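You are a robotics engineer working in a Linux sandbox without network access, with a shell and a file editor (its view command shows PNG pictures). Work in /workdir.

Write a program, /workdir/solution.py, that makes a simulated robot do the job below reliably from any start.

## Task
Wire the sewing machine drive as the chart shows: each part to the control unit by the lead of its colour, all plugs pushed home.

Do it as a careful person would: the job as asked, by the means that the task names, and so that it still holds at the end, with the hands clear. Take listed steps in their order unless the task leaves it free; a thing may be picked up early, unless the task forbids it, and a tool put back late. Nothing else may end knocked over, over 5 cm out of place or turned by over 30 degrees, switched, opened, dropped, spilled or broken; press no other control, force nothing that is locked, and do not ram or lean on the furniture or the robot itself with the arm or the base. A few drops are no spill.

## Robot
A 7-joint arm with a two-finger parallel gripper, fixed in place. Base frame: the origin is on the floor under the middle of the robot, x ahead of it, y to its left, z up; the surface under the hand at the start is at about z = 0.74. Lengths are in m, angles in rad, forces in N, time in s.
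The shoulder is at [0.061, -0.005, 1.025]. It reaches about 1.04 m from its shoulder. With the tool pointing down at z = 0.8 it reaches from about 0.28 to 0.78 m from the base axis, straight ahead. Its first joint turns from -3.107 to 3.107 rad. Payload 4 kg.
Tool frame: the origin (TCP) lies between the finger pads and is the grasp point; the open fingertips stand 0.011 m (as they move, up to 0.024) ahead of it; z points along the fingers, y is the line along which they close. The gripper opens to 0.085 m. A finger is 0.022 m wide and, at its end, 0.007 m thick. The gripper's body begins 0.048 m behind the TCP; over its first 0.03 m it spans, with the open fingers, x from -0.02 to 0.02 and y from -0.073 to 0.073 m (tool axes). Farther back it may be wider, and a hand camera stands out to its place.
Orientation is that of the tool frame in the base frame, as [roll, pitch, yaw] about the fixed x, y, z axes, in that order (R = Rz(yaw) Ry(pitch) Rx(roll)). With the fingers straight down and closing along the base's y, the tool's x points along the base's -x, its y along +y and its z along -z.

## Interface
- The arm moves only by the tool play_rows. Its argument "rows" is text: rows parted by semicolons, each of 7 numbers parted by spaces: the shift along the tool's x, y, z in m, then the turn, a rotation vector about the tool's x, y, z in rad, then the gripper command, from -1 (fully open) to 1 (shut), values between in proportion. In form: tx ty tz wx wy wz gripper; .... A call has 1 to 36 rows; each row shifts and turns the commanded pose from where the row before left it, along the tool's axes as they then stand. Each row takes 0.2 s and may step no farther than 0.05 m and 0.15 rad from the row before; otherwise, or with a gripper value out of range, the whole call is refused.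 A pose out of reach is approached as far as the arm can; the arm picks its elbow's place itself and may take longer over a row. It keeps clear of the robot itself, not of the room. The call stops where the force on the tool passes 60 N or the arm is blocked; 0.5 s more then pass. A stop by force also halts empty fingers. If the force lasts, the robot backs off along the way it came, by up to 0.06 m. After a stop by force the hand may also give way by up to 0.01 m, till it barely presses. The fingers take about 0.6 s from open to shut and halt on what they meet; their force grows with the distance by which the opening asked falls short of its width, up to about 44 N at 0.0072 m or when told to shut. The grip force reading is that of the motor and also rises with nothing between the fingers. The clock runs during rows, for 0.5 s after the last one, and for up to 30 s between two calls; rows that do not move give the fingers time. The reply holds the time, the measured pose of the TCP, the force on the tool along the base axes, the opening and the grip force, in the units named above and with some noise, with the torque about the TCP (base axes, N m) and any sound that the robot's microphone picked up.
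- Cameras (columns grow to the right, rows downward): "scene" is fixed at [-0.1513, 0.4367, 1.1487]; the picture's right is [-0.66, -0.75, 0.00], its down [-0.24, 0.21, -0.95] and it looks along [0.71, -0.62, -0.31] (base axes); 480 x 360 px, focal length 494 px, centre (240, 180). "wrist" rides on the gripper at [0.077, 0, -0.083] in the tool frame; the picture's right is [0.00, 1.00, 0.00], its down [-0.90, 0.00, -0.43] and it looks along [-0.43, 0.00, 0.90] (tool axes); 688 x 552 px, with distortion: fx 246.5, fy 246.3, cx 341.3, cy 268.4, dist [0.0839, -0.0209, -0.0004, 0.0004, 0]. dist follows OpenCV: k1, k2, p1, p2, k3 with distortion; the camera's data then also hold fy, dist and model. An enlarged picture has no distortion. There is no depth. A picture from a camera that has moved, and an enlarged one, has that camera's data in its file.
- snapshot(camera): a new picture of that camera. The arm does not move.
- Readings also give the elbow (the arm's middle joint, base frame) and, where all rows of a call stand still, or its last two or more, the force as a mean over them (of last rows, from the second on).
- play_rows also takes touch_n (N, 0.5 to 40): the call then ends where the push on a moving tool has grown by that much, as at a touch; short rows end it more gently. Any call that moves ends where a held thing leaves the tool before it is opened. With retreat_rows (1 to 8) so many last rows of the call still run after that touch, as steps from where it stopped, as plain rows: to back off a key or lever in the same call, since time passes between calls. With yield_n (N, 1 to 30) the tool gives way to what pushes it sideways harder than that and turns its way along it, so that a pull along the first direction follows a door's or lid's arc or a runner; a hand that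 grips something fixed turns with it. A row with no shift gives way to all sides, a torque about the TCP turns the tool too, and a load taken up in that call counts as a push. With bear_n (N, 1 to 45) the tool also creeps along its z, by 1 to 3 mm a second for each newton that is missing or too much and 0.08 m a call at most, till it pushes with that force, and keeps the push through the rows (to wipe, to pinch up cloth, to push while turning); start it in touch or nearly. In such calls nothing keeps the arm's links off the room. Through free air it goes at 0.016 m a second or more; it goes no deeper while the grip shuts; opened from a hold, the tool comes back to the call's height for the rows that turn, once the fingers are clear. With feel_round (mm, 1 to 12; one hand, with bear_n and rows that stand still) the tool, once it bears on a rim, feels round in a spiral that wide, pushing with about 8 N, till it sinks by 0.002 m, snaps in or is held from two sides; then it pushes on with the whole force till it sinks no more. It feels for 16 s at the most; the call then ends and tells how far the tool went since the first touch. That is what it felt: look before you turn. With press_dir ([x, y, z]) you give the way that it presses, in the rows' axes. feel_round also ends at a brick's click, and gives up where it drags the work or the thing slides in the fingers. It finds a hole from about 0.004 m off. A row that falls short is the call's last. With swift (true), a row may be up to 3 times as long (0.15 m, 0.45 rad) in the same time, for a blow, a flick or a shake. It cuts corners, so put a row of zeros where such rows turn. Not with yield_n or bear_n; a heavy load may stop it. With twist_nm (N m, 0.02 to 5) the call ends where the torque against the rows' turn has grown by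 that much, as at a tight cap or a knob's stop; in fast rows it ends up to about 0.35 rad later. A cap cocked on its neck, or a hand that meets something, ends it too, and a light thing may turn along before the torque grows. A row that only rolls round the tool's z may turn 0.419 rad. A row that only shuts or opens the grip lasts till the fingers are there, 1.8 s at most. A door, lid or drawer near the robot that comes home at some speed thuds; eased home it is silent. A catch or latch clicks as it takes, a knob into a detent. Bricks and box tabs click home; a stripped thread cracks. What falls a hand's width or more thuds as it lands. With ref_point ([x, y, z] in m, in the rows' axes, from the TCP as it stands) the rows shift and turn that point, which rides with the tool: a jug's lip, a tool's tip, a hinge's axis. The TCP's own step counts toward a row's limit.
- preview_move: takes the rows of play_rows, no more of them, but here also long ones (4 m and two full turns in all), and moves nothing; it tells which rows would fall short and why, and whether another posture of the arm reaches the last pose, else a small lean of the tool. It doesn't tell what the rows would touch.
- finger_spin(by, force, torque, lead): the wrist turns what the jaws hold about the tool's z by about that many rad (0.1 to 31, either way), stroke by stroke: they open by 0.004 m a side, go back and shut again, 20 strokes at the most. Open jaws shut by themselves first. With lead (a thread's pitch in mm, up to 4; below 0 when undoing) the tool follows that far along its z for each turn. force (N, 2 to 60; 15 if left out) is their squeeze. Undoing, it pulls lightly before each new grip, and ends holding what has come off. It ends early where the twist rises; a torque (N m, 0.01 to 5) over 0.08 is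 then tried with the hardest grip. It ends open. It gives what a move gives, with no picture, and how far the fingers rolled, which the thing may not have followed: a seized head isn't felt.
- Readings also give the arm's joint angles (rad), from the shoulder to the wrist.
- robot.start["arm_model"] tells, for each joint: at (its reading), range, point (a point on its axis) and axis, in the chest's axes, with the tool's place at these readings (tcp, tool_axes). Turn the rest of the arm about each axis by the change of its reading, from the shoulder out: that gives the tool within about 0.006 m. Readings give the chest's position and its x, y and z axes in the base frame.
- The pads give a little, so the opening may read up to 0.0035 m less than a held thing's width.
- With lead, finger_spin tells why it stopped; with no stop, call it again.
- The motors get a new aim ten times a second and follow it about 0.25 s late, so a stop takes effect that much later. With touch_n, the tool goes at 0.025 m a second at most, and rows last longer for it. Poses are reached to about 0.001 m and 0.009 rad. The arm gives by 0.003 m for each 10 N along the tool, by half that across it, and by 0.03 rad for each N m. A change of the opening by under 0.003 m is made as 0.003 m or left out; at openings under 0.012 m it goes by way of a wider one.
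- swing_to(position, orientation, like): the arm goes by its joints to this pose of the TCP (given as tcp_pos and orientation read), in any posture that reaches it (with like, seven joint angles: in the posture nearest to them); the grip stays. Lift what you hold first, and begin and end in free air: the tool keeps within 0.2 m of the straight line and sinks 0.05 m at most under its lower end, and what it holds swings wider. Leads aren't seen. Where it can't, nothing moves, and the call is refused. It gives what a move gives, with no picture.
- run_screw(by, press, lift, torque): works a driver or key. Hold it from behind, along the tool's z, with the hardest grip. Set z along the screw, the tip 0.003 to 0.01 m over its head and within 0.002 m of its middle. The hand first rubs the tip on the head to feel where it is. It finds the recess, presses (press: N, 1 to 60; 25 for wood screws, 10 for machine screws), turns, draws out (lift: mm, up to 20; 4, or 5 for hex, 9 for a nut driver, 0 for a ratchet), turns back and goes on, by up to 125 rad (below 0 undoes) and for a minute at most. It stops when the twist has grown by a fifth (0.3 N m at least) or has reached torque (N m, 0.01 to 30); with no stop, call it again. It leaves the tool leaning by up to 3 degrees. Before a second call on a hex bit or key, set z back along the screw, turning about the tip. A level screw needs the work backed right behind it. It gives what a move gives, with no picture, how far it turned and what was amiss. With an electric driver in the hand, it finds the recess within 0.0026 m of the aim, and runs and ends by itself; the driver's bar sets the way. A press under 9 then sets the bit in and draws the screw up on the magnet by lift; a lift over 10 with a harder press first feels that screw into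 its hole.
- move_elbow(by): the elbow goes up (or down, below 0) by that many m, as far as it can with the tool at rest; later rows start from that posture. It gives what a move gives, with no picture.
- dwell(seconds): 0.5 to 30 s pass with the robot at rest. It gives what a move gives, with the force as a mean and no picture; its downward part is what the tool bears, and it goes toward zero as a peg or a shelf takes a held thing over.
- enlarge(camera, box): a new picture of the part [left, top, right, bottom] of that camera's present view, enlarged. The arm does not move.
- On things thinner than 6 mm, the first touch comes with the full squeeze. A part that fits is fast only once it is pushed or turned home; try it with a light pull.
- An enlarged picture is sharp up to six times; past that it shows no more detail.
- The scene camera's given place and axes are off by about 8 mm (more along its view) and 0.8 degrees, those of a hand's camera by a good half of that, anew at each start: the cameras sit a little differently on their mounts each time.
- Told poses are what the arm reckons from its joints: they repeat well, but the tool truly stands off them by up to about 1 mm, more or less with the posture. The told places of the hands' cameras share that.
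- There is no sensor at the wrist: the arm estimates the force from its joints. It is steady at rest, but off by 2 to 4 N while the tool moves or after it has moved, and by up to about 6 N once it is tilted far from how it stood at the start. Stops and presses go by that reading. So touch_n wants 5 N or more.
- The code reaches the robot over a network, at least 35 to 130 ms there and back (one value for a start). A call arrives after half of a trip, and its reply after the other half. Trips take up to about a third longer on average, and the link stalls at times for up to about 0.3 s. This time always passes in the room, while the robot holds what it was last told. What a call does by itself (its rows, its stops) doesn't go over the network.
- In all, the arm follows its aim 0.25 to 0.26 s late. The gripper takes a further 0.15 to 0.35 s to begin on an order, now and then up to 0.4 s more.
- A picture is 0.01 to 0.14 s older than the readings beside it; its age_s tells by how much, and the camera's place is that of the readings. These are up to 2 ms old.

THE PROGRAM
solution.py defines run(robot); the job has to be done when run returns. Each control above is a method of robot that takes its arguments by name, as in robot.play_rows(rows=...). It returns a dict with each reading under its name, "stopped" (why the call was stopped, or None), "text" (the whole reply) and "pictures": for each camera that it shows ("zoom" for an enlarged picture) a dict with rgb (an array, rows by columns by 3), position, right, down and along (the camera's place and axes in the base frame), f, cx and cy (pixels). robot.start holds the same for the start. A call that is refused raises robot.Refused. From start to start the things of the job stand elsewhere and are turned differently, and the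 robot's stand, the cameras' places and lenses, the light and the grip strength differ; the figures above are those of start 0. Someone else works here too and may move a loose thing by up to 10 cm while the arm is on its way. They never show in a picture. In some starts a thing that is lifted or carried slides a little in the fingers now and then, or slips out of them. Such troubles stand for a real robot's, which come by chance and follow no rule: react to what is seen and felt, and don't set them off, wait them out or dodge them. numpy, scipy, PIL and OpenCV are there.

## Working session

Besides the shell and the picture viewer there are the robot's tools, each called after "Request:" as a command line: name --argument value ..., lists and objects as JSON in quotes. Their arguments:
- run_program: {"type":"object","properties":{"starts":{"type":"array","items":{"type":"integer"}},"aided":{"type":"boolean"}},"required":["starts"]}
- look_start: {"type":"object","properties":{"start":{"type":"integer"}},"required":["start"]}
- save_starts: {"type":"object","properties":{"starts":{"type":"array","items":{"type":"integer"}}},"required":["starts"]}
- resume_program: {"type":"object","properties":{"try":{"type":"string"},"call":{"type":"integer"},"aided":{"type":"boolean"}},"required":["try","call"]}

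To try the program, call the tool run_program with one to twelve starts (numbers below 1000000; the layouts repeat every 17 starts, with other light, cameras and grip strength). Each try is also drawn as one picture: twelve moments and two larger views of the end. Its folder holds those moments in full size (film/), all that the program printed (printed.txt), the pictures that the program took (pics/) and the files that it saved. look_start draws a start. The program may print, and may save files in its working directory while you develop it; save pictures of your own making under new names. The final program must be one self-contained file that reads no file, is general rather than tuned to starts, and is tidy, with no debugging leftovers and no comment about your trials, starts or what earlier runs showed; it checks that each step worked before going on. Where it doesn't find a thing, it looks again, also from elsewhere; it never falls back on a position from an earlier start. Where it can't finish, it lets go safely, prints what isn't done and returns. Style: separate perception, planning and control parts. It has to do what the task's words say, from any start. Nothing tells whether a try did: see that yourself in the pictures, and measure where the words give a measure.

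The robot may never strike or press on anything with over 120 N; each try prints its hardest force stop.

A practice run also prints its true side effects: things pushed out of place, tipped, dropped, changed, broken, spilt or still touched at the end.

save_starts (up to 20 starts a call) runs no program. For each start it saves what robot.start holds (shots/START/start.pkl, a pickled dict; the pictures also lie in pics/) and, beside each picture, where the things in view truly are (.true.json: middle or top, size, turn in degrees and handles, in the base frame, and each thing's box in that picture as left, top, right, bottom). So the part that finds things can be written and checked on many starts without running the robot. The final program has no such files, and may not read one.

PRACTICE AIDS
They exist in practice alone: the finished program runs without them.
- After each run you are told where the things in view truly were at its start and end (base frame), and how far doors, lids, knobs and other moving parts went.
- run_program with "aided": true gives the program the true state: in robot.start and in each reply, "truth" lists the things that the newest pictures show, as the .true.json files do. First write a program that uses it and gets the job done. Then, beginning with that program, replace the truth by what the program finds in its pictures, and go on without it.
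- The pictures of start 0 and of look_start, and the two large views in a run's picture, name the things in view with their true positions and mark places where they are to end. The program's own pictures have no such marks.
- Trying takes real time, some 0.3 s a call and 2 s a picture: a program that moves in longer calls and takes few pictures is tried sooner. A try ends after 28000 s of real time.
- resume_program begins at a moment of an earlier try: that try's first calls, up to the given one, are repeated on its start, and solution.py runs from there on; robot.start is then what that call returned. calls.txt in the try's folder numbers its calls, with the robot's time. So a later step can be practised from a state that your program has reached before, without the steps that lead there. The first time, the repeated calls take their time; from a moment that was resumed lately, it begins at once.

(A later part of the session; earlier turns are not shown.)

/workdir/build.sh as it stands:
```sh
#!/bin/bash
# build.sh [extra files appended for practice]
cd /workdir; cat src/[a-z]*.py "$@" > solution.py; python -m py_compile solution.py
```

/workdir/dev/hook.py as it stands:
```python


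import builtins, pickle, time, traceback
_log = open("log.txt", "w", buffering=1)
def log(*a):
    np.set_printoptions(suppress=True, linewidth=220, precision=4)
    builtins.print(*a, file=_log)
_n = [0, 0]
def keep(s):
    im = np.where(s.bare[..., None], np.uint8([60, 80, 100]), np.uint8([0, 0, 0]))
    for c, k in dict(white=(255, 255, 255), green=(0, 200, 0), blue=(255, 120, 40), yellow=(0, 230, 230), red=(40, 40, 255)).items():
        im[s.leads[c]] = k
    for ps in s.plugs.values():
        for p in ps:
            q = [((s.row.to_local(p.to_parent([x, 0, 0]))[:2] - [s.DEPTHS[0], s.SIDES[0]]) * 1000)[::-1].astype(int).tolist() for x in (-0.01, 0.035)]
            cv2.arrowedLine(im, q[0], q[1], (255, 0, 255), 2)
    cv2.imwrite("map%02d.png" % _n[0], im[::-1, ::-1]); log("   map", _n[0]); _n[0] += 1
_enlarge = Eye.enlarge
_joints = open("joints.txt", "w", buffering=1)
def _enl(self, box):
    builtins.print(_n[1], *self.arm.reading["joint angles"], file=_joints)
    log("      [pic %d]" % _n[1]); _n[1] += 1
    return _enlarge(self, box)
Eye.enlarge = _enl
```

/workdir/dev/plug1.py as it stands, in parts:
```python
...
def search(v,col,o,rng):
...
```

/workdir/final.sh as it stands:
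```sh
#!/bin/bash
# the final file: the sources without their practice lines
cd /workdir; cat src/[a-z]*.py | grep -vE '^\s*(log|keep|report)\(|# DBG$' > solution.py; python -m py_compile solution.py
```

```bash
cd /workdir; ./final.sh; wc -l solution.py; cat > dev/lint.py <<'EOF'
import ast,re,collections
src=open('/workdir/solution.py').read(); tree=ast.parse(src)
loads=collections.Counter(n.id for n in ast.walk(tree) if isinstance(n,ast.Name) and isinstance(n.ctx,ast.Load))
attrs=collections.Counter(n.attr for n in ast.walk(tree) if isinstance(n,ast.Attribute) and isinstance(n.ctx,ast.Load))
import builtins
defined=set(dir(builtins))
for n in ast.walk(tree):
    if isinstance(n,(ast.FunctionDef,ast.ClassDef)):
        defined.add(n.name)
        if not loads[n.name] and not attrs[n.name] and not n.name.startswith('__'): print('unused def',n.name)
    if isinstance(n,ast.alias):
        nm=n.asname or n.name; defined.add(nm)
        if not loads[nm]: print('unused import',nm)
    if isinstance(n,ast.Name) and isinstance(n.ctx,ast.Store): defined.add(n.id)
    if isinstance(n,ast.arg): defined.add(n.arg)
    if isinstance(n,ast.ExceptHandler) and n.name: defined.add(n.name)
    if isinstance(n,ast.Attribute) and isinstance(n.ctx,ast.Store) and not attrs[n.attr]: print('unused attr',n.attr)
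print('undefined',[k for k in loads if k not in defined])
for n in tree.body:
    if isinstance(n,ast.Assign):
        for m in ast.walk(n):
            if isinstance(m,ast.Name) and isinstance(m.ctx,ast.Store) and not loads[m.id]: print('unused const',m.id)
for f in ast.walk(tree):
    if isinstance(f,ast.FunctionDef):
        st={m.id for m in ast.walk(f) if isinstance(m,ast.Name) and isinstance(m.ctx,ast.Store)}|{a.arg for a in f.args.args}
        ld={m.id for m in ast.walk(f) if isinstance(m,ast.Name) and isinstance(m.ctx,ast.Load)}
        for v in st-ld-{'_','self'}: print('unused local',f.name,v)
print('long',[i+1 for i,l in enumerate(src.split('\n')) if len(l)>120])
print([l for l in src.split('\n') if re.search(r'open\(|pickle|DBG|truth|start \d|log\(',l)])
EOF
python dev/lint.py; sed -n '/^# Perception/,/^def cable_start/p' solution.py | head -420
```

```text
1837 solution.py
undefined []
long []
['    value = np.log(picture.max(2) + 20)', '    shades = np.log(view.rgb + 10) @ np.float32([[0.33, 0.33, 0.33], [2, 0, -2], [-1, 2, -1]]).T']
# Perception: pictures and colours
# --------------------------------------------------------------------------------------------

HUES = {"red": (-3, 17, 0.36), "yellow": (54, 17, 0.36), "green": (130, 42, 0.22), "blue": (215, 32, 0.22)}


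class View:
    """An undistorted picture and the pose of its camera, corrected by the camera's mount error."""

    def __init__(self, picture, mount):
        self.rgb = np.asarray(picture["rgb"], np.float32)
        self.focal = picture["f"]
        self.centre = np.array([picture["cx"], picture["cy"]])
        axes = np.array([picture["right"], picture["down"], picture["along"]]).T
        self.told = Pose(np.array(picture["position"]), Rotation.from_matrix(axes).as_matrix())
        self.camera = self.told.nudged(mount)

    def project(self, points):
        local = self.camera.to_local(points)
        return local[..., :2] / np.maximum(local[..., 2:], 1e-3) * self.focal + self.centre

    def on_plane(self, pixels, origin, normal):
        flat = (np.asarray(pixels) - self.centre) / self.focal
        rays = np.concatenate([flat, np.ones_like(flat[..., :1])], -1) @ self.camera.R.T
        return self.camera.p + rays * ((origin - self.camera.p) @ normal / (rays @ normal))[..., None]

    def shows(self, points):
        pixels = self.project(points)
        return np.all((pixels > 2) & (pixels < np.array(self.rgb.shape[1::-1]) - 3), axis=-1)

    def sample(self, points, layer=None):
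        return read_pixels(self.rgb if layer is None else layer, self.project(points))

    @cached_property
    def bare(self):
        """Where the picture shows the brown table top."""
        hue, saturation, value = hsv(self.rgb)
        brown = (hue > 14) & (hue < 40) & (saturation > 0.12) & (value > 20)
        return (brown & (saturation > 0.55 * np.median(np.append(saturation[brown], 0.3)))).astype(np.float32)

    @cached_property
    def leads(self):
        """For each colour, where the picture shows it. White is told from the table close by."""
        scale = self.focal / max(self.camera.p[2] - TABLE_Z, 0.1)

        def smooth(layer):
            small = cv2.GaussianBlur(cv2.resize(layer, None, fx=1 / 8, fy=1 / 8, interpolation=cv2.INTER_AREA),
                                     (0, 0), 0.015 * scale / 8)
            return cv2.resize(small + 0.02 * small.mean(), layer.shape[::-1]) + 1e-6

        saturation, blue = hsv(self.rgb)[1], self.rgb[..., 2]
        table_saturation, table_blue = (smooth(layer * self.bare) / smooth(self.bare) for layer in (saturation, blue))
        brighter = (blue - table_blue) / np.clip(255 - table_blue, 10, table_blue + 10)
        glare = ramp(np.sort(self.rgb, 2)[..., 1], 235, 248)
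        square = np.ones((int(0.008 * scale) * 2 + 1,) * 2, np.uint8)
        layers = {colour: colour_match(self.rgb, colour) for colour in HUES}
        for colour, layer in layers.items():
            layers[colour] = np.maximum(layer, glare * cv2.morphologyEx(layer, cv2.MORPH_CLOSE, square))
        layers["white"] = (ramp(1 - saturation / table_saturation, 0.2, 0.4) * ramp(brighter, 0.3, 0.55)
                           * (1 - np.max(list(layers.values()), 0)))
        return layers


def read_pixels(layer, places):
    rows = places.reshape(-1, places.shape[-2], 2).astype(np.float32)
    parts = [cv2.remap(layer, rows[first:first + 30000], None, cv2.INTER_LINEAR, borderMode=cv2.BORDER_REPLICATE)
             for first in range(0, len(rows), 30000)]
    return np.concatenate(parts).reshape(places.shape[:-1] + layer.shape[2:])


def disc(size):
    return cv2.getStructuringElement(cv2.MORPH_ELLIPSE, (size, size))


def hsv(rgb):
    return np.moveaxis(cv2.cvtColor(rgb + np.float32(3), cv2.COLOR_RGB2HSV), -1, 0)


def colour_match(rgb, colour):
    """How well each pixel has the colour, from 0 to 1. Any pale shade passes for white."""
    hue, saturation, value = hsv(rgb)
    if colour == "white":
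        return ramp(-saturation, -0.36, -0.26)
    middle, reach, least = HUES[colour]
    off = np.abs((hue - middle + 180) % 360 - 180)
    return ramp(reach - off, -3, 3) * ramp(saturation, least - 0.05, least + 0.05) * ramp(value, 20, 35)


# --------------------------------------------------------------------------------------------
# Perception: the sockets, by their coloured labels
#
# The pose of a face or a socket has x into the device, y to the left and z up.
# --------------------------------------------------------------------------------------------

def label_blobs(view):
    """Colour and place of every coloured patch that has the size of a label."""
    blobs = []
    for colour in ("green", "blue", "yellow", "red"):
        count, parts = cv2.connectedComponents((colour_match(view.rgb, colour) > 0.5).astype(np.uint8))
        for part in np.flatnonzero(np.bincount(parts.ravel(), minlength=count) > 25)[1:]:
            pixels = np.argwhere(parts == part)[:, ::-1].astype(float)
            centre = view.on_plane(pixels.mean(0), UP * (TABLE_Z + SOCKET_HEIGHT), UP)
            sight = centre - view.camera.p
            facing = level_pose(centre, np.arctan2(sight[1], sight[0]))
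            _, width, height = np.ptp(facing.to_local(view.on_plane(pixels, centre, facing.R[:, 0])), axis=0)
            if 0.012 < width < 0.045 and 0.018 < height < 0.08 and np.linalg.norm(sight) < 0.9:
                blobs.append((colour, centre))
    return blobs


def find_control_unit(views):
    """The rough pose of the face on which labels of all colours stand side by side, or None."""
    blobs = []
    for colour, centre in (blob for view in views for blob in label_blobs(view)):
        if all(np.linalg.norm(centre - other) > 0.02 for _, other in blobs):
            blobs.append((colour, centre))
    colours = np.array([colour for colour, _ in blobs])
    centres = np.array([centre for _, centre in blobs])
    best, most = None, 0
    for a in centres:
        for b in centres:
            face = level_pose((a + b) / 2, np.arctan2(b[1] - a[1], b[0] - a[0]) - np.pi / 2)
            if not 0.11 < np.linalg.norm(b - a) < 0.2 or face.R[:, 0] @ direction(azimuth(face.p)) < 0.5:
                continue
            depth, side, _ = face.to_local(centres).T
            in_row = np.abs(depth) < 0.007
            on_unit = in_row & (np.abs(side) < np.linalg.norm(b - a) / 2 + 0.01)
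            support = in_row.sum() + np.linalg.norm(b - a)
            if len(set(colours[on_unit])) == 4 and support > most:
                slope, offset = np.polyfit(side[in_row], depth[in_row], 1)
                best, most = face.nudged(np.array([offset, 0, 0, 0, 0, -slope])), support
    return best


def face_points(face, sides, heights):
    return face.p + sides[None, :, None] * face.R[:, 1] + heights[:, None, None] * UP


def scan_face(view, face, half_width, half_height=0.016):
    """Colour and pose of each label, a bright field in a dark frame, near this place on a face."""
    cell, band = 0.0004, 4
    sides = np.arange(-half_width - 0.019, half_width + 0.019, cell)
    heights = np.arange(-half_height - 0.016, half_height + 0.016, cell)
    points = face_points(face, sides, heights)
    picture = view.sample(points)
    value = np.log(picture.max(2) + 20)
    half_x, half_y = np.round(LABEL_SIZE / cell / 2).astype(int)
    upright, level = cv2.blur(value, (band - 1, 2 * half_y - 9)), cv2.blur(value, (2 * half_x - 9, band - 1))
    steps = [np.roll(strip, sign * (half - band // 2), axis) - np.roll(strip, sign * (half + band // 2), axis)
             for strip, half, axis in ((upright, half_x, 1), (level, half_y, 0)) for sign in (-1, 1)]
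    score = (np.min(steps, 0) + np.mean(steps, 0)) / 2 * (np.min(steps, 0) > 0.08) * view.shows(points)
    score[:, np.abs(sides) > half_width] = 0
    score[np.abs(heights) > half_height] = 0
    labels = []
    while score.max() > 0.25:
        row, column = np.unravel_index(score.argmax(), score.shape)
        score[:, max(0, column - 2 * half_x):column + 2 * half_x] = 0
        field = picture[row - half_y + band:row + half_y - band, column - half_x + band:column + half_x - band]
        shares = {colour: colour_match(field, colour).mean() for colour in COLOURS}
        colour = max(shares, key=shares.get)
        if shares[colour] > 0.5:
            labels.append((colour, Pose(points[row, column], face.R)))
    return labels


def scan_rough_face(view, face):
    """The labels by colour on a face whose depth is only roughly known, at the depth that shows the most."""
    best = {}
    for depth in sorted(np.arange(-5, 6) * 0.006, key=abs):
        if len(best) < len(COLOURS):
            best = max(best, dict(reversed(scan_face(view, face.shifted(depth * face.R[:, 0]), 0.12, 0.028))), key=len)
    return best


def label_edges(view, label):
    """Pixels on the four edges of a label's field, and each edge's outward way in the label's axes."""
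    pixels, outward = [], []
    across = np.arange(-0.0016, 0.00161, 0.0001)
    half = np.array([0, *LABEL_SIZE]) / 2
    for normal in np.array([[0, 1, 0], [0, -1, 0], [0, 0, 1], [0, 0, -1]], float):
        along = np.abs(normal[[0, 2, 1]])
        lines = normal * (half + across[None, :, None]) + along * half * np.linspace(-0.85, 0.85, 10)[:, None, None]
        value = np.mean([view.sample(label.to_parent(lines + along * shift)).max(2)
                         for shift in np.linspace(-0.0008, 0.0008, 7)], 0)
        for line, fall in zip(lines, -gaussian_filter1d(value, 1.5, axis=1, order=1)):
            weight = np.clip(fall - 0.4 * fall.max(), 0, None)
            if fall.max() > 2 and weight[0] == weight[-1] == 0:
                pixels.append(view.project(label.to_parent(weight @ line / weight.sum())))
                outward.append(normal)
    return np.array(pixels).reshape(-1, 2), np.array(outward).reshape(-1, 3)


def edge_errors(view, label, edges):
    """How far, in mm, the edges that were seen lie outside those of a label with this pose."""
    pixels, outward = edges
    local = label.to_local(view.on_plane(pixels, label.p, label.R[:, 0]))
    return 1000 * ((local * outward).sum(1) - np.abs(outward[:, 1:]) @ LABEL_SIZE / 2)


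def calibrate(views, face):
    """The camera's mount error and the control unit's sockets that best explain all the views, or None.

    The labels stand in one level line. In each view the arm may stand a little off its told place.
    """
    sightings = [(view, colour, label, label_edges(view, label))
                 for view in views for colour, label in scan_rough_face(view, face).items()]
    sides = [[face.to_local(label.p)[1] for _, name, label, _ in sightings if name == colour] for colour in COLOURS]
    if min(map(len, sides)) < 2 or len(sightings) < 20:
        return None

    def sockets(x):
        line = level_pose(face.to_parent([x[6], 0, x[7]]), face.heading + x[8])
        return {colour: line.shifted(side * line.R[:, 1]) for colour, side in zip(COLOURS, x[9:14])}

    def misfits(x):
        poses = sockets(x)
        for view, shift in zip(views, x[14:].reshape(-1, 3)):
            view.camera = view.told.nudged(x[:6]).shifted(0.0005 * shift)
        return np.concatenate([edge_errors(view, poses[colour], edges) for view, colour, _, edges in sightings])

    def errors(x):
        misfit = misfits(x) / 0.05
        return np.append(0.4 * misfit / (1 + misfit ** 2) ** 0.25, x[14:])

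    guess = np.concatenate([np.zeros(9), [np.median(places) for places in sides], np.zeros(3 * len(views))])
    best = least_squares(errors, guess, x_scale="jac", max_nfev=60).x
    return (best[:6], sockets(best)) if np.median(np.abs(misfits(best))) < 0.15 else None


def measure_socket(view, socket, colour):
    """The exact pose of a socket from one close view, or None if its label isn't there."""
    found = [label for name, label in scan_face(view, socket, 0.012) if name == colour]
    if not found:
        return None
    socket = found[0]
    for _ in range(2):
        edges = label_edges(view, socket)
        if len(edges[0]) < 28:
            return None
        fit = least_squares(lambda x: edge_errors(view, level_pose(x[:3], x[3]), edges),
                            [*socket.p, socket.heading], loss="soft_l1", f_scale=0.05, x_scale="jac")
        socket = level_pose(fit.x[:3], fit.x[3])
    return socket


def realigned(view, socket):
    """The socket, shifted level to where this view shows it. A plug may hide some of its label."""
    for _ in range(2):
        edges = label_edges(view, socket)
        if len(edges[0]) >= 16:
            shift = least_squares(lambda x: edge_errors(view, socket.shifted([*x, 0]), edges), [0, 0],
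                                  loss="cauchy", f_scale=0.1, x_scale="jac").x
            socket = socket.shifted([*np.clip(shift, -0.001, 0.001), 0])
    return socket


# --------------------------------------------------------------------------------------------
# Perception: the plugs
#
# A plug's pose lies in the middle of its body, with x towards the tip and y along its width.
# --------------------------------------------------------------------------------------------

def plug_likeness(view, colour, centres, headings):
    """For each centre and heading, how much the picture looks like a plug that lies there."""
    own = view.leads[colour]
    maybe = np.maximum(own, 0.5 * np.max([view.leads[other] for other in COLOURS if other != colour], 0))
    end, side = BODY_LENGTH / 2, BODY_WIDTH[colour] / 2
    axes = Rotation.from_rotvec(headings[:, None] * UP).as_matrix()

    def look(layer, places, height=0.0):
        offsets = np.einsum("hij,pj->hpi", axes, [[x, y, height] for x, y in places])
        return view.sample(centres[:, None, None] + offsets, layer)

    def beyond(places):
        return np.minimum(look(own, places, BODY_HEIGHT / 2), look(own, places, -BODY_HEIGHT / 2)).mean(-1)

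    body = look(maybe, [(x, y * (side - 0.0015)) for x in np.linspace(-0.012, 0.012, 5) for y in (-1, 0, 1)])
    tail = look(maybe, [(-end - back, 0) for back in (0.004, 0.009, 0.015)])
    flanks = beyond([(x, y * (side + 0.002)) for x in (-0.01, 0, 0.01) for y in (-1, 1)])
    front = beyond([(end + 0.002, -0.005), (end + 0.002, 0.005), (end + 0.016, 0)])
    shoulders = beyond([(-end - 0.004, y * 0.0065) for y in (-1, 1)])
    return body.mean(-1) + 0.4 * tail.mean(-1) - 0.5 * flanks - 0.5 * front - 0.3 * shoulders


def spot_plugs(view, colour, grid, most=3):
    """Likeness and rough pose of the plugs on a level grid of points 1 mm apart, best first."""
    thick = cv2.blur(view.sample(grid, view.leads[colour]) * view.shows(grid), (11, 11))[::2, ::2]
    order = np.argsort(-thick, axis=None)[:min(1500, (thick > 0.5).sum())]
    if not len(order):
        return []
    centres = grid[::2, ::2].reshape(-1, 3)[order]
    headings = np.radians(np.arange(0, 360, 7.5))
    likeness = plug_likeness(view, colour, centres, headings)
    plugs = []
    while len(plugs) < most and likeness.max() > 0.85:
        place, way = np.unravel_index(likeness.argmax(), likeness.shape)
        plug = level_pose(centres[place], headings[way])
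        plugs.append((likeness.max(), plug))
        along, across, _ = np.abs(plug.to_local(centres)).T
        likeness[(along < 0.024) & (across < 0.0105)] = 0
    return plugs


def level_grid(frame, xs, ys, height=BODY_HEIGHT / 2):
    """Points 1 mm apart in the ranges of a level frame, at this height above the table."""
    x, y = np.meshgrid(np.arange(*xs, 0.001), np.arange(*ys, 0.001), indexing="ij")
    return frame.to_parent(np.stack([x, y, np.full_like(x, TABLE_Z + height - frame.p[2])], -1))


@cache
def plug_surface(colour):
    """Points on the rounded body and on the cone behind it."""
    quarter = np.linspace(0, np.pi / 2, 4)
    corner = np.array([[np.cos(a) * np.cos(b), np.sin(a) * np.cos(b), np.sin(b)] for a in quarter for b in quarter])
    half = np.array([BODY_LENGTH, BODY_WIDTH[colour], BODY_HEIGHT]) / 2
    body = ((half - CORNER_RADIUS + CORNER_RADIUS * corner) * CORNERS[:, None]).reshape(-1, 3)
    cone = [[-half[0] - back, radius * np.cos(a), radius * np.sin(a)]
            for back, radius in zip((0, CONE_LENGTH), CONE_RADII) for a in np.radians(np.arange(0, 360, 15))]
    return body, np.array(cone)


def outline(view, colour, plug):
    """Points of the plug, in its own frame, on its outline in this view, and the outward normals there."""
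    parts = plug_surface(colour)
    pixels = [view.project(plug.to_parent(part)).astype(np.float32) for part in parts]
    hulls = [cv2.convexHull(part, returnPoints=False)[:, 0] for part in pixels]
    points, normals = [], []
    for this, other in ((0, 1), (1, 0)):
        ring = np.append(hulls[this], hulls[this][0])
        sides = np.diff(pixels[this][ring], axis=0)
        lengths = np.linalg.norm(sides, axis=1) + 1e-6
        marks = np.append(0, np.cumsum(lengths))
        for mark in np.linspace(0, marks[-1], (80, 30)[this], endpoint=False):
            i = np.searchsorted(marks, mark, "right") - 1
            share = (mark - marks[i]) / lengths[i]
            pixel = pixels[this][ring[i]] + share * sides[i]
            if cv2.pointPolygonTest(pixels[other][hulls[other]], pixel.tolist(), True) < -2:
                points.append((1 - share) * parts[this][ring[i]] + share * parts[this][ring[i + 1]])
                normals.append(sides[i, ::-1] * [1, -1] / lengths[i])
    return np.array(points), np.array(normals)


def match_outline(view, colour, plug, reach):
    """Looks across the outline for the place where the plug's colour ends."""
    points, normals = outline(view, colour, plug)
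    pixels = view.project(plug.to_parent(points))
    scale = view.focal / view.camera.to_local(plug.p)[2]
    step = max(0.35, 0.00006 * scale)
    offsets = np.arange(-reach * scale / step - 8, reach * scale / step + 9) * step
    lines = pixels[:, None] + offsets[None, :, None] * normals[:, None]
    shifts = [normals[:, None, ::-1] * [1, -1] * 3 * step * k for k in (-1, 0, 1)]
    rgb, match = (np.mean([read_pixels(layer, lines + shift) for shift in shifts], 0)
                  for layer in (view.rgb, view.leads[colour]))
    change = np.linalg.norm(gaussian_filter1d(rgb, 2, axis=1, order=1), axis=2)
    strength = change[:, 8:-8] * np.clip(match[:, 2:-14] - match[:, 14:-2], 0, 1)
    window = strength.argmax(1)[:, None] + np.arange(3, 14)
    weights = np.take_along_axis(change, window, 1)
    weights = np.clip(weights - 0.5 * weights.max(1, keepdims=True), 1e-9, None)
    edges = pixels + normals * ((weights * offsets[window]).sum(1) / weights.sum(1))[:, None]
    found = (strength.max(1) > 0.8) & view.shows(plug.to_parent(points))
    return points[found], normals[found] / scale, edges[found], len(points)


def fit_plug(views, colour, guess, slack, reaches=(0.003, 0.0015, 0.0008, 0.0004)):
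    """The pose whose outline fits the views, and the least share of the outline that a view bears out.

    slack tells how far the pose is likely to be from the guess, along and about the guess's axes:
    as six numbers, or as rows of six if the plug can only move in some ways. The camera's places
    may disagree a little between the views.
    """
    ways = np.diag(slack) if np.ndim(slack) == 1 else np.array(slack)

    def poses(x):
        plug = guess.nudged(x[:len(ways)] @ ways)
        return [plug] + [plug.shifted(0.0004 * shift) for shift in x[len(ways):].reshape(-1, 3)]

    def gaps(x):
        return [((view.project(plug.to_parent(points)) - edges) * normals).sum(1)
                for view, plug, (points, normals, edges, _) in zip(views, poses(x), matches)]

    def errors(x, scale):
        misfit = np.concatenate(gaps(x)) / scale
        return np.append(np.sign(misfit) * np.sqrt(np.log1p(misfit ** 2)), x)

    change = np.zeros(len(ways) + 3 * len(views) - 3)
    for reach in reaches:
        matches = [match_outline(view, colour, plug, reach) for view, plug in zip(views, poses(change))]
        change = least_squares(errors, change, x_scale="jac", max_nfev=15, args=(0.2 * reach,)).x
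    support = min(np.sum(np.abs(gap) < 0.00035) / match[3] for gap, match in zip(gaps(change), matches))
    return poses(change)[0], support


def is_seated(view, plug, seated):
    """Whether this rough find is really one of the plugs in the sockets, seen against the table."""
    for other in seated:
        along, across, _ = other.to_local(view.on_plane(view.project(plug.p), other.p, UP))
        if -0.028 < along < 0.04 and abs(across) < (0.018 if along > 0.01 else 0.008):
            return True
    return False


def plug_near(view, colour, guess, seated, radius=0.035):
    """The rough pose of the loose plug that this view shows nearest to the guess, or None."""
    grid = level_grid(level_pose(guess.p, guess.heading), (-radius, radius), (-radius, radius), guess.p[2] - TABLE_Z)
    found = [(likeness, plug) for likeness, plug in spot_plugs(view, colour, grid)
             if likeness > 1.0 and not is_seated(view, plug, seated)]

    def doubt(item):
        likeness, plug = item
        return np.linalg.norm(plug.p - guess.p) + 0.01 * abs(wrap(plug.heading - guess.heading)) - 0.06 * likeness

    return min(found, key=doubt)[1] if found else None


def crossing_point(views, points):
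    """The point nearest to the lines of sight through these points."""
    sights = [(point - view.camera.p) / np.linalg.norm(point - view.camera.p) for view, point in zip(views, points)]
    across = [np.eye(3) - np.outer(sight, sight) for sight in sights]
    return np.linalg.solve(sum(across), sum(matrix @ point for matrix, point in zip(across, points)))
```

```bash
cd /workdir; cp solution.py dev/final_041.py; ./build.sh dev/hook.py
```

```text
(no output)
```

Request:
run_program --starts '[73,76,77,78,79,80,81,82,84,86,87,89]'

```text
start 73: the program ran to its end; ended at 2053 s after 1145 calls; force stops 1, the hardest at 63 N; side effects: none; picture: runs/041_start73/film.png
truly, at the start (base frame, m): green lead middle [0.646, 0.095, 0.744]; green plug middle [0.532, 0.175, 0.746], turned 46.0 degrees; green plug middle [0.559, 0.209, 0.746], turned 45.0 degrees; blue lead middle [0.551, 0.103, 0.743]; blue plug middle [0.421, 0.163, 0.746], turned 58.0 degrees; blue plug middle [0.447, 0.197, 0.746], turned 50.0 degrees; yellow lead middle [0.34, 0.475, 0.743]; yellow plug middle [0.388, 0.342, 0.746], turned -151.0 degrees; yellow plug middle [0.428, 0.364, 0.746], turned -151.0 degrees; white lead middle [0.322, 0.598, 0.743]; white plug middle [0.38, 0.488, 0.746], turned -168.0 degrees; white plug middle [0.425, 0.498, 0.746], turned -168.0 degrees; red lead middle [0.593, 0.32, 0.743]; red plug middle [0.479, 0.389, 0.746], turned 61.0 degrees; red plug middle [0.501, 0.429, 0.746], turned 61.0 degrees
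truly, at the end (base frame, m): green lead middle [0.391, 0.532, 0.79]; green plug middle [0.287, 0.647, 0.782], turned 137.0 degrees; green plug middle [0.464, 0.469, 0.781], turned -43.0 degrees; blue lead middle [0.361, 0.392, 0.768]; blue plug middle [0.494, 0.44, 0.782], turned 136.0 degrees; blue plug middle [0.393, 0.542, 0.782], turned 72.0 degrees; yellow lead middle [0.498, 0.248, 0.761]; yellow plug middle [0.647, 0.287, 0.782], turned -45.0 degrees; yellow plug middle [0.524, 0.41, 0.782], turned -43.0 degrees; white lead middle [0.594, 0.185, 0.765]; white plug middle [0.78, 0.152, 0.782], turned -47.0 degrees; white plug middle [0.55, 0.378, 0.783], turned -45.0 degrees; red lead middle [0.577, 0.331, 0.775]; red plug middle [0.716, 0.215, 0.782], turned -48.0 degrees
Stopped: out of reach
All ten plugs are home.

start 76: the program ran to its end; ended at 974 s after 541 calls; force stops 0; side effects: none; picture: runs/041_start76/film.png
truly, at the start (base frame, m): green lead middle [0.702, 0.034, 0.743]; green plug middle [0.568, 0.079, 0.746], turned 62.0 degrees; green plug middle [0.59, 0.12, 0.746], turned 62.0 degrees; blue lead middle [0.484, 0.094, 0.743]; blue plug middle [0.365, 0.172, 0.746], turned 47.0 degrees; blue plug middle [0.396, 0.206, 0.746], turned 47.0 degrees; yellow lead middle [0.344, 0.323, 0.743]; yellow plug middle [0.43, 0.238, 0.746], turned -154.0 degrees; yellow plug middle [0.471, 0.258, 0.746], turned -154.0 degrees; white lead middle [0.233, 0.444, 0.743]; white plug middle [0.336, 0.349, 0.746], turned -123.0 degrees; white plug middle [0.361, 0.388, 0.746], turned -123.0 degrees; red lead middle [0.57, 0.077, 0.747]; red plug middle [0.515, 0.204, 0.746], turned 13.0 degrees; red plug middle [0.56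, 0.214, 0.746], turned 13.0 degrees
truly, at the end (base frame, m): green lead middle [0.389, 0.399, 0.768]; green plug middle [0.287, 0.576, 0.782], turned -43.0 degrees; green plug middle [0.464, 0.399, 0.782], turned -43.0 degrees; blue lead middle [0.345, 0.331, 0.758]; blue plug middle [0.393, 0.471, 0.782], turned -45.0 degrees; blue plug middle [0.494, 0.37, 0.782], turned -45.0 degrees; yellow lead middle [0.505, 0.176, 0.759]; yellow plug middle [0.647, 0.216, 0.782], turned -45.0 degrees; yellow plug middle [0.523, 0.34, 0.782], turned -46.0 degrees; white lead middle [0.6, 0.187, 0.774]; white plug middle [0.779, 0.081, 0.782], turned 133.0 degrees; white plug middle [0.551, 0.309, 0.781], turned -45.0 degrees; red lead middle [0.56, 0.118, 0.76]; red plug middle [0.582, 0.279, 0.782], turned -45.0 degrees; red plug middle [0.717, 0.144, 0.781], turned -45.0 degrees
Setback: something is in the fingers' way
All ten plugs are home.

start 77: the program ran to its end; ended at 4127 s after 2184 calls; force stops 1, the hardest at 62 N; side effects: none; picture: runs/041_start77/film.png
truly, at the start (base frame, m): green lead middle [0.617, 0.043, 0.743]; green plug middle [0.544, 0.164, 0.746], turned 22.0 degrees; green plug middle [0.587, 0.181, 0.746], turned 22.0 degrees; blue lead middle [0.583, 0.16, 0.745]; blue plug middle [0.466, 0.234, 0.746], turned 51.0 degrees; blue plug middle [0.495, 0.27, 0.746], turned 51.0 degrees; yellow lead middle [0.333, 0.426, 0.744]; yellow plug middle [0.4, 0.301, 0.746], turned -144.0 degrees; yellow plug middle [0.435, 0.33, 0.746], turned -138.0 degrees; white lead middle [0.306, 0.52, 0.744]; white plug middle [0.421, 0.444, 0.746], turned -115.0 degrees; white plug middle [0.442, 0.482, 0.746], turned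 -114.0 degrees; red lead middle [0.65, 0.218, 0.743]; red plug middle [0.542, 0.306, 0.746], turned 41.0 degrees; red plug middle [0.577, 0.336, 0.746], turned 41.0 degrees
truly, at the end (base frame, m): green lead middle [0.387, 0.47, 0.779]; green plug middle [0.287, 0.647, 0.782], turned -43.0 degrees; green plug middle [0.463, 0.47, 0.782], turned -46.0 degrees; blue lead middle [0.443, 0.376, 0.76]; blue plug middle [0.393, 0.542, 0.782], turned -45.0 degrees; blue plug middle [0.493, 0.44, 0.781], turned -45.0 degrees; yellow lead middle [0.512, 0.162, 0.759]; yellow plug middle [0.647, 0.286, 0.782], turned -44.0 degrees; yellow plug middle [0.494, 0.211, 0.754], turned -16.0 degrees; white lead middle [0.508, 0.242, 0.757]; white plug middle [0.604, 0.217, 0.754], turned -65.0 degrees; white plug middle [0.504, 0.305, 0.768], turned 143.0 degrees; red lead middle [0.548, 0.286, 0.765]; red plug middle [0.56, 0.275, 0.748], turned -107.0 degrees; red plug middle [0.716, 0.215, 0.782], turned -48.0 degrees
Setback: the fingers closed to 0.0 mm
Setback: something is in the fingers' way
Setback: the plug isn't in the fingers as it should be
Setback: the plug isn't in its socket
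Setback: no way to grip the cable
Setback: no way to grip the cable
Setback: no way to grip the cable
Setback: the plug isn't in its socket
Setback: no way to grip the cable
Setback: no way to grip the cable
Setback: the plug isn't in its socket
Setback: stopped in row 11: the arm was blocked
Setback: stopped in row 9: the arm was blocked
Not home: yellow at the unit, red at the unit

start 78: the program ran to its end; ended at 1773 s after 978 calls; force stops 0; side effects: none; picture: runs/041_start78/film.png
truly, at the start (base frame, m): green lead middle [0.709, 0.079, 0.743]; green plug middle [0.58, 0.136, 0.746], turned 57.0 degrees; green plug middle [0.605, 0.175, 0.746], turned 57.0 degrees; blue lead middle [0.518, 0.076, 0.743]; blue plug middle [0.478, 0.212, 0.746], turned 7.0 degrees; blue plug middle [0.524, 0.217, 0.746], turned 7.0 degrees; yellow lead middle [0.192, 0.511, 0.744]; yellow plug middle [0.248, 0.381, 0.746], turned -148.0 degrees; yellow plug middle [0.285, 0.405, 0.746], turned -146.0 degrees; white lead middle [0.244, 0.553, 0.744]; white plug middle [0.361, 0.47, 0.746], turned -116.0 degrees; white plug middle [0.373, 0.515, 0.746], turned -123.0 degrees; red lead middle [0.648, 0.15, 0.747]; red plug middle [0.558, 0.253, 0.746], turned 34.0 degrees; red plug middle [0.596, 0.278, 0.746], turned 34.0 degrees
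truly, at the end (base frame, m): green lead middle [0.324, 0.435, 0.758]; green plug middle [0.322, 0.612, 0.782], turned -44.0 degrees; green plug middle [0.499, 0.434, 0.782], turned -45.0 degrees; blue lead middle [0.397, 0.35, 0.763]; blue plug middle [0.53, 0.405, 0.782], turned 135.0 degrees; blue plug middle [0.429, 0.506, 0.782], turned 136.0 degrees; yellow lead middle [0.566, 0.262, 0.773]; yellow plug middle [0.683, 0.251, 0.782], turned -45.0 degrees; yellow plug middle [0.559, 0.375, 0.782], turned 135.0 degrees; white lead middle [0.621, 0.17, 0.758]; white plug middle [0.816, 0.116, 0.782], turned -45.0 degrees; white plug middle [0.587, 0.344, 0.781], turned -2.0 degrees; red lead middle [0.601, 0.154, 0.754]; red plug middle [0.617, 0.315, 0.782], turned -45.0 degrees; red plug middle [0.752, 0.179, 0.782], turned -45.0 degrees
Setback: no way to grip the cable
Setback: something is in the fingers' way
Setback: something is in the fingers' way
Setback: stopped in row 7: the force on the tool changed by as much as was asked
Setback: stopped in row 8: the force on the tool changed by as much as was asked
Setback: no way to grip the cable
All ten plugs are home.

start 79: the program ran to its end; ended at 1226 s after 729 calls; force stops 0; side effects: none; picture: runs/041_start79/film.png
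truly, at the start (base frame, m): green lead middle [0.679, -0.014, 0.743]; green plug middle [0.601, 0.104, 0.747], turned 24.0 degrees; green plug middle [0.64, 0.121, 0.746], turned 26.0 degrees; blue lead middle [0.531, 0.177, 0.743]; blue plug middle [0.407, 0.198, 0.746], turned 72.0 degrees; blue plug middle [0.422, 0.241, 0.746], turned 72.0 degrees; yellow lead middle [0.359, 0.335, 0.743]; yellow plug middle [0.484, 0.268, 0.746], turned -108.0 degrees; yellow plug middle [0.499, 0.312, 0.746], turned -108.0 degrees; white lead middle [0.381, 0.504, 0.743]; white plug middle [0.474, 0.41, 0.746], turned -141.0 degrees; white plug middle [0.502, 0.428, 0.746], turned -145.0 degrees; red lead middle [0.668, 0.149, 0.743]; red plug middle [0.565, 0.243, 0.746], turned 38.0 degrees; red plug middle [0.601, 0.271, 0.746], turned 38.0 degrees
truly, at the end (base frame, m): green lead middle [0.45, 0.397, 0.764]; green plug middle [0.357, 0.576, 0.782], turned -44.0 degrees; green plug middle [0.535, 0.399, 0.782], turned -44.0 degrees; blue lead middle [0.422, 0.337, 0.76]; blue plug middle [0.464, 0.471, 0.782], turned -45.0 degrees; blue plug middle [0.565, 0.37, 0.782], turned -45.0 degrees; yellow lead middle [0.564, 0.183, 0.761]; yellow plug middle [0.718, 0.216, 0.782], turned -46.0 degrees; yellow plug middle [0.594, 0.34, 0.782], turned -45.0 degrees; white lead middle [0.659, 0.181, 0.771]; white plug middle [0.851, 0.081, 0.781], turned -46.0 degrees; white plug middle [0.622, 0.309, 0.782], turned -48.0 degrees; red lead middle [0.637, 0.136, 0.757]; red plug middle [0.787, 0.145, 0.782], turned -46.0 degrees; red plug middle [0.652, 0.279, 0.782], turned -45.0 degrees
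Setback: something is in the fingers' way
Setback: something is in the fingers' way
Setback: stopped in row 6: the force on the tool changed by as much as was asked
All ten plugs are home.

start 80: the program ran to its end; ended at 1088 s after 545 calls; force stops 0; side effects: none; picture: runs/041_start80/film.png
truly, at the start (base frame, m): green lead middle [0.432, -0.32, 0.743]; green plug middle [0.4, -0.18, 0.746], turned 7.0 degrees; green plug middle [0.419, -0.185, 0.746], turned 16.0 degrees; blue lead middle [0.281, -0.334, 0.742]; blue plug middle [0.304, -0.194, 0.746], turned -19.0 degrees; blue plug middle [0.348, -0.208, 0.746], turned -19.0 degrees; yellow lead middle [0.432, 0.045, 0.743]; yellow plug middle [0.356, -0.074, 0.746], turned 160.0 degrees; yellow plug middle [0.398, -0.094, 0.746], turned 156.0 degrees; white lead middle [0.432, 0.139, 0.745]; white plug middle [0.482, 0.01, 0.747], turned -148.0 degrees; white plug middle [0.517, 0.026, 0.747], turned -153.0 degrees; red lead middle [0.498, -0.227, 0.743]; red plug middle [0.503, -0.09, 0.746], turned -5.0 degrees; red plug middle [0.549, -0.094, 0.746], turned -14.0 degrees
truly, at the end (base frame, m): green lead middle [0.477, 0.1, 0.762]; green plug middle [0.56, 0.004, 0.782], turned -91.0 degrees; green plug middle [0.56, 0.255, 0.782], turned -89.0 degrees; blue lead middle [0.426, 0.034, 0.759]; blue plug middle [0.561, 0.105, 0.782], turned -90.0 degrees; blue plug middle [0.561, -0.038, 0.782], turned -90.0 degrees; yellow lead middle [0.428, -0.17, 0.76]; yellow plug middle [0.56, -0.255, 0.782], turned -90.0 degrees; yellow plug middle [0.56, -0.08, 0.782], turned -90.0 degrees; white lead middle [0.478, -0.283, 0.76]; white plug middle [0.559, -0.445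, 0.782], turned -90.0 degrees; white plug middle [0.559, -0.122, 0.782], turned -89.0 degrees; red lead middle [0.476, -0.214, 0.763]; red plug middle [0.559, -0.164, 0.782], turned -90.0 degrees; red plug middle [0.558, -0.354, 0.782], turned -92.0 degrees
Setback: something is in the fingers' way
All ten plugs are home.

start 81: the program ran to its end; ended at 1088 s after 583 calls; force stops 0; side effects: none; picture: runs/041_start81/film.png
truly, at the start (base frame, m): green lead middle [0.688, 0.05, 0.743]; green plug middle [0.55, 0.083, 0.746], turned 67.0 degrees; green plug middle [0.568, 0.126, 0.746], turned 67.0 degrees; blue lead middle [0.565, 0.05, 0.743]; blue plug middle [0.464, 0.151, 0.746], turned 36.0 degrees; blue plug middle [0.501, 0.177, 0.746], turned 36.0 degrees; yellow lead middle [0.297, 0.288, 0.743]; yellow plug middle [0.41, 0.203, 0.746], turned -117.0 degrees; yellow plug middle [0.431, 0.244, 0.746], turned -117.0 degrees; white lead middle [0.237, 0.472, 0.743]; white plug middle [0.366, 0.419, 0.746], turned -103.0 degrees; white plug middle [0.376, 0.464, 0.746], turned -103.0 degrees; red lead middle [0.591, 0.205, 0.743]; red plug middle [0.47, 0.275, 0.746], turned 50.0 degrees; red plug middle [0.499, 0.31, 0.746], turned 50.0 degrees
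truly, at the end (base frame, m): green lead middle [0.329, 0.411, 0.77]; green plug middle [0.287, 0.577, 0.782], turned -44.0 degrees; green plug middle [0.464, 0.399, 0.782], turned -45.0 degrees; blue lead middle [0.354, 0.32, 0.76]; blue plug middle [0.393, 0.471, 0.782], turned -45.0 degrees; blue plug middle [0.494, 0.37, 0.782], turned -45.0 degrees; yellow lead middle [0.491, 0.185, 0.76]; yellow plug middle [0.647, 0.216, 0.782], turned -45.0 degrees; yellow plug middle [0.524, 0.34, 0.782], turned -45.0 degrees; white lead middle [0.582, 0.127, 0.763]; white plug middle [0.78, 0.081, 0.781], turned -45.0 degrees; white plug middle [0.552, 0.309, 0.782], turned -44.0 degrees; red lead middle [0.581, 0.128, 0.766]; red plug middle [0.582, 0.279, 0.782], turned -44.0 degrees; red plug middle [0.717, 0.144, 0.782], turned -45.0 degrees
Setback: the plug didn't find its socket
All ten plugs are home.

start 82: the program ran to its end; ended at 1110 s after 644 calls; force stops 0; side effects: none; picture: runs/041_start82/film.png
truly, at the start (base frame, m): green lead middle [0.639, -0.009, 0.743]; green plug middle [0.532, 0.083, 0.746], turned 40.0 degrees; green plug middle [0.567, 0.113, 0.746], turned 40.0 degrees; blue lead middle [0.481, 0.045, 0.743]; blue plug middle [0.383, 0.147, 0.746], turned 34.0 degrees; blue plug middle [0.421, 0.173, 0.746], turned 34.0 degrees; yellow lead middle [0.329, 0.353, 0.743]; yellow plug middle [0.419, 0.244, 0.746], turned -131.0 degrees; yellow plug middle [0.449, 0.279, 0.746], turned -131.0 degrees; white lead middle [0.322, 0.5, 0.743]; white plug middle [0.41, 0.391, 0.746], turned -132.0 degrees; white plug middle [0.441, 0.425, 0.746], turned -132.0 degrees; red lead middle [0.599, 0.122, 0.743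]; red plug middle [0.514, 0.236, 0.746], turned 7.0 degrees; red plug middle [0.559, 0.242, 0.746], turned 7.0 degrees
truly, at the end (base frame, m): green lead middle [0.288, 0.402, 0.76]; green plug middle [0.287, 0.576, 0.782], turned -44.0 degrees; green plug middle [0.464, 0.399, 0.782], turned -45.0 degrees; blue lead middle [0.348, 0.324, 0.76]; blue plug middle [0.393, 0.471, 0.782], turned -45.0 degrees; blue plug middle [0.494, 0.37, 0.782], turned -45.0 degrees; yellow lead middle [0.489, 0.188, 0.758]; yellow plug middle [0.647, 0.216, 0.781], turned -45.0 degrees; yellow plug middle [0.524, 0.34, 0.782], turned -45.0 degrees; white lead middle [0.59, 0.127, 0.759]; white plug middle [0.78, 0.08, 0.781], turned -45.0 degrees; white plug middle [0.552, 0.308, 0.781], turned -44.0 degrees; red lead middle [0.573, 0.111, 0.757]; red plug middle [0.582, 0.279, 0.782], turned -45.0 degrees; red plug middle [0.717, 0.144, 0.782], turned -45.0 degrees
All ten plugs are home.

start 84: the program ran to its end; ended at 1689 s after 912 calls; force stops 0; side effects: none; picture: runs/041_start84/film.png
truly, at the start (base frame, m): green lead middle [0.655, 0.118, 0.743]; green plug middle [0.559, 0.222, 0.746], turned 33.0 degrees; green plug middle [0.597, 0.248, 0.746], turned 33.0 degrees; blue lead middle [0.534, 0.147, 0.743]; blue plug middle [0.407, 0.179, 0.746], turned 85.0 degrees; blue plug middle [0.412, 0.225, 0.746], turned 85.0 degrees; yellow lead middle [0.299, 0.424, 0.743]; yellow plug middle [0.358, 0.295, 0.746], turned -146.0 degrees; yellow plug middle [0.396, 0.322, 0.746], turned -146.0 degrees; white lead middle [0.286, 0.549, 0.743]; white plug middle [0.399, 0.475, 0.746], turned -113.0 degrees; white plug middle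 [0.421, 0.502, 0.746], turned -114.0 degrees; red lead middle [0.602, 0.212, 0.744]; red plug middle [0.498, 0.299, 0.746], turned 43.0 degrees; red plug middle [0.531, 0.331, 0.746], turned 43.0 degrees
truly, at the end (base frame, m): green lead middle [0.324, 0.529, 0.761]; green plug middle [0.251, 0.682, 0.782], turned -44.0 degrees; green plug middle [0.427, 0.503, 0.782], turned 136.0 degrees; blue lead middle [0.358, 0.419, 0.758]; blue plug middle [0.358, 0.577, 0.782], turned -45.0 degrees; blue plug middle [0.459, 0.475, 0.782], turned -44.0 degrees; yellow lead middle [0.456, 0.36, 0.766]; yellow plug middle [0.488, 0.446, 0.782], turned -45.0 degrees; yellow plug middle [0.612, 0.322, 0.782], turned -46.0 degrees; white lead middle [0.543, 0.259, 0.764]; white plug middle [0.745, 0.187, 0.782], turned -47.0 degrees; white plug middle [0.516, 0.415, 0.782], turned -48.0 degrees; red lead middle [0.503, 0.287, 0.76]; red plug middle [0.546, 0.385, 0.782], turned -46.0 degrees; red plug middle [0.681, 0.25, 0.782], turned -46.0 degrees
Setback: something is in the fingers' way
Setback: something is in the fingers' way
All ten plugs are home.

start 86: the program ran to its end; ended at 1233 s after 676 calls; force stops 0; side effects: none; picture: runs/041_start86/film.png
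truly, at the start (base frame, m): green lead middle [0.473, -0.532, 0.744]; green plug middle [0.448, -0.388, 0.746], turned 0.0 degrees; green plug middle [0.503, -0.396, 0.747], turned 2.0 degrees; blue lead middle [0.305, -0.31, 0.743]; blue plug middle [0.31, -0.168, 0.746], turned -12.0 degrees; blue plug middle [0.355, -0.177, 0.746], turned -12.0 degrees; yellow lead middle [0.304, 0.168, 0.743]; yellow plug middle [0.348, 0.033, 0.746], turned -152.0 degrees; yellow plug middle [0.388, 0.055, 0.746], turned -152.0 degrees; white lead middle [0.46, 0.015, 0.743]; white plug middle [0.483, -0.125, 0.746], turned -154.0 degrees; white plug middle [0.524, -0.105, 0.746], turned -154.0 degrees; red lead middle [0.493, -0.384, 0.743]; red plug middle [0.461, -0.249, 0.746], turned 3.0 degrees; red plug middle [0.507, -0.244, 0.746], turned 3.0 degrees
truly, at the end (base frame, m): green lead middle [0.444, 0.05, 0.758]; green plug middle [0.56, 0.204, 0.782], turned -88.0 degrees; green plug middle [0.56, -0.046, 0.782], turned -90.0 degrees; blue lead middle [0.432, -0.04, 0.76]; blue plug middle [0.561, 0.055, 0.782], turned -90.0 degrees; blue plug middle [0.561, -0.088, 0.782], turned -79.0 degrees; yellow lead middle [0.433, -0.193, 0.759]; yellow plug middle [0.56, -0.305, 0.782], turned -91.0 degrees; yellow plug middle [0.56, -0.13, 0.782], turned -90.0 degrees; white lead middle [0.451, -0.33, 0.762]; white plug middle [0.559, -0.495, 0.782], turned -91.0 degrees; white plug middle [0.559, -0.172, 0.782], turned -89.0 degrees; red lead middle [0.431, -0.311, 0.756]; red plug middle [0.559, -0.214, 0.782], turned -90.0 degrees; red plug middle [0.559, -0.405, 0.782], turned -90.0 degrees
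Setback: stopped in row 12: the force on the tool changed by as much as was asked
All ten plugs are home.

start 87: the program ran to its end; ended at 1380 s after 740 calls; force stops 0; side effects: none; picture: runs/041_start87/film.png
truly, at the start (base frame, m): green lead middle [0.702, 0.005, 0.743]; green plug middle [0.574, 0.066, 0.746], turned 55.0 degrees; green plug middle [0.601, 0.103, 0.746], turned 55.0 degrees; blue lead middle [0.549, 0.191, 0.743]; blue plug middle [0.408, 0.214, 0.746], turned 71.0 degrees; blue plug middle [0.423, 0.257, 0.746], turned 71.0 degrees; yellow lead middle [0.254, 0.291, 0.743]; yellow plug middle [0.325, 0.168, 0.746], turned -141.0 degrees; yellow plug middle [0.36, 0.197, 0.746], turned -141.0 degrees; white lead middle [0.323, 0.512, 0.743]; white plug middle [0.398, 0.393, 0.746], turned -139.0 degrees; white plug middle [0.432, 0.424, 0.746], turned -139.0 degrees; red lead middle [0.628, 0.178, 0.744]; red plug middle [0.499, 0.215, 0.746], turned 73.0 degrees; red plug middle [0.512, 0.259, 0.746], turned 73.0 degrees
truly, at the end (base frame, m): green lead middle [0.297, 0.4, 0.757]; green plug middle [0.286, 0.577, 0.782], turned -45.0 degrees; green plug middle [0.464, 0.399, 0.781], turned -46.0 degrees; blue lead middle [0.356, 0.323, 0.762]; blue plug middle [0.393, 0.471, 0.782], turned -45.0 degrees; blue plug middle [0.494, 0.37, 0.782], turned -45.0 degrees; yellow lead middle [0.493, 0.183, 0.759]; yellow plug middle [0.647, 0.216, 0.782], turned -46.0 degrees; yellow plug middle [0.524, 0.34, 0.782], turned -45.0 degrees; white lead middle [0.59, 0.12, 0.759]; white plug middle [0.78, 0.081, 0.782], turned -46.0 degrees; white plug middle [0.552, 0.309, 0.782], turned -45.0 degrees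; red lead middle [0.566, 0.134, 0.76]; red plug middle [0.582, 0.279, 0.782], turned -45.0 degrees; red plug middle [0.717, 0.144, 0.782], turned -45.0 degrees
Setback: something is in the fingers' way
All ten plugs are home.

start 89: the program ran to its end; ended at 1789 s after 1006 calls; force stops 0; side effects: none; picture: runs/041_start89/film.png
truly, at the start (base frame, m): green lead middle [0.637, 0.114, 0.745]; green plug middle [0.513, 0.188, 0.747], turned 50.0 degrees; green plug middle [0.533, 0.198, 0.751], turned 65.0 degrees; blue lead middle [0.585, 0.022, 0.743]; blue plug middle [0.468, 0.102, 0.746], turned 46.0 degrees; blue plug middle [0.499, 0.135, 0.746], turned 46.0 degrees; yellow lead middle [0.327, 0.313, 0.743]; yellow plug middle [0.406, 0.196, 0.746], turned -136.0 degrees; yellow plug middle [0.44, 0.228, 0.746], turned -136.0 degrees; white lead middle [0.354, 0.441, 0.743]; white plug middle [0.46, 0.349, 0.746], turned -121.0 degrees; white plug middle [0.484, 0.389, 0.746], turned -121.0 degrees; red lead middle [0.579, 0.166, 0.743]; red plug middle [0.496, 0.28, 0.746], turned 26.0 degrees; red plug middle [0.539, 0.297, 0.746], turned 31.0 degrees
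truly, at the end (base frame, m): green lead middle [0.397, 0.484, 0.758]; green plug middle [0.499, 0.435, 0.782], turned -45.0 degrees; green plug middle [0.322, 0.612, 0.782], turned 134.0 degrees; blue lead middle [0.374, 0.384, 0.758]; blue plug middle [0.428, 0.506, 0.782], turned -45.0 degrees; blue plug middle [0.529, 0.405, 0.782], turned -45.0 degrees; yellow lead middle [0.527, 0.22, 0.76]; yellow plug middle [0.683, 0.252, 0.782], turned -46.0 degrees; yellow plug middle [0.559, 0.375, 0.782], turned -45.0 degrees; white lead middle [0.613, 0.191, 0.761]; white plug middle [0.815, 0.116, 0.782], turned -48.0 degrees; white plug middle [0.587, 0.344, 0.782], turned -45.0 degrees; red lead middle [0.658, 0.144, 0.758]; red plug middle [0.617, 0.314, 0.782], turned -44.0 degrees; red plug middle [0.752, 0.18, 0.782], turned -46.0 degrees
Setback: the plug isn't in the fingers as it should be
Setback: the plug isn't in the fingers as it should be
Setback: the plug isn't in the fingers as it should be
Setback: something is in the fingers' way
Setback: the plug isn't in the fingers as it should be
Setback: something is in the fingers' way
Setback: the plug isn't in the fingers as it should be
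Setback: stopped in row 6: the force on the tool changed by as much as was asked
Setback: the plug isn't in the fingers as it should be
Setback: the plug isn't in the fingers as it should be
Setback: the plug isn't in the fingers as it should be
Setback: the plug isn't in the fingers as it should be
Setback: the plug isn't in the fingers as it should be
Setback: the plug isn't in the fingers as it should be
All ten plugs are home.
```

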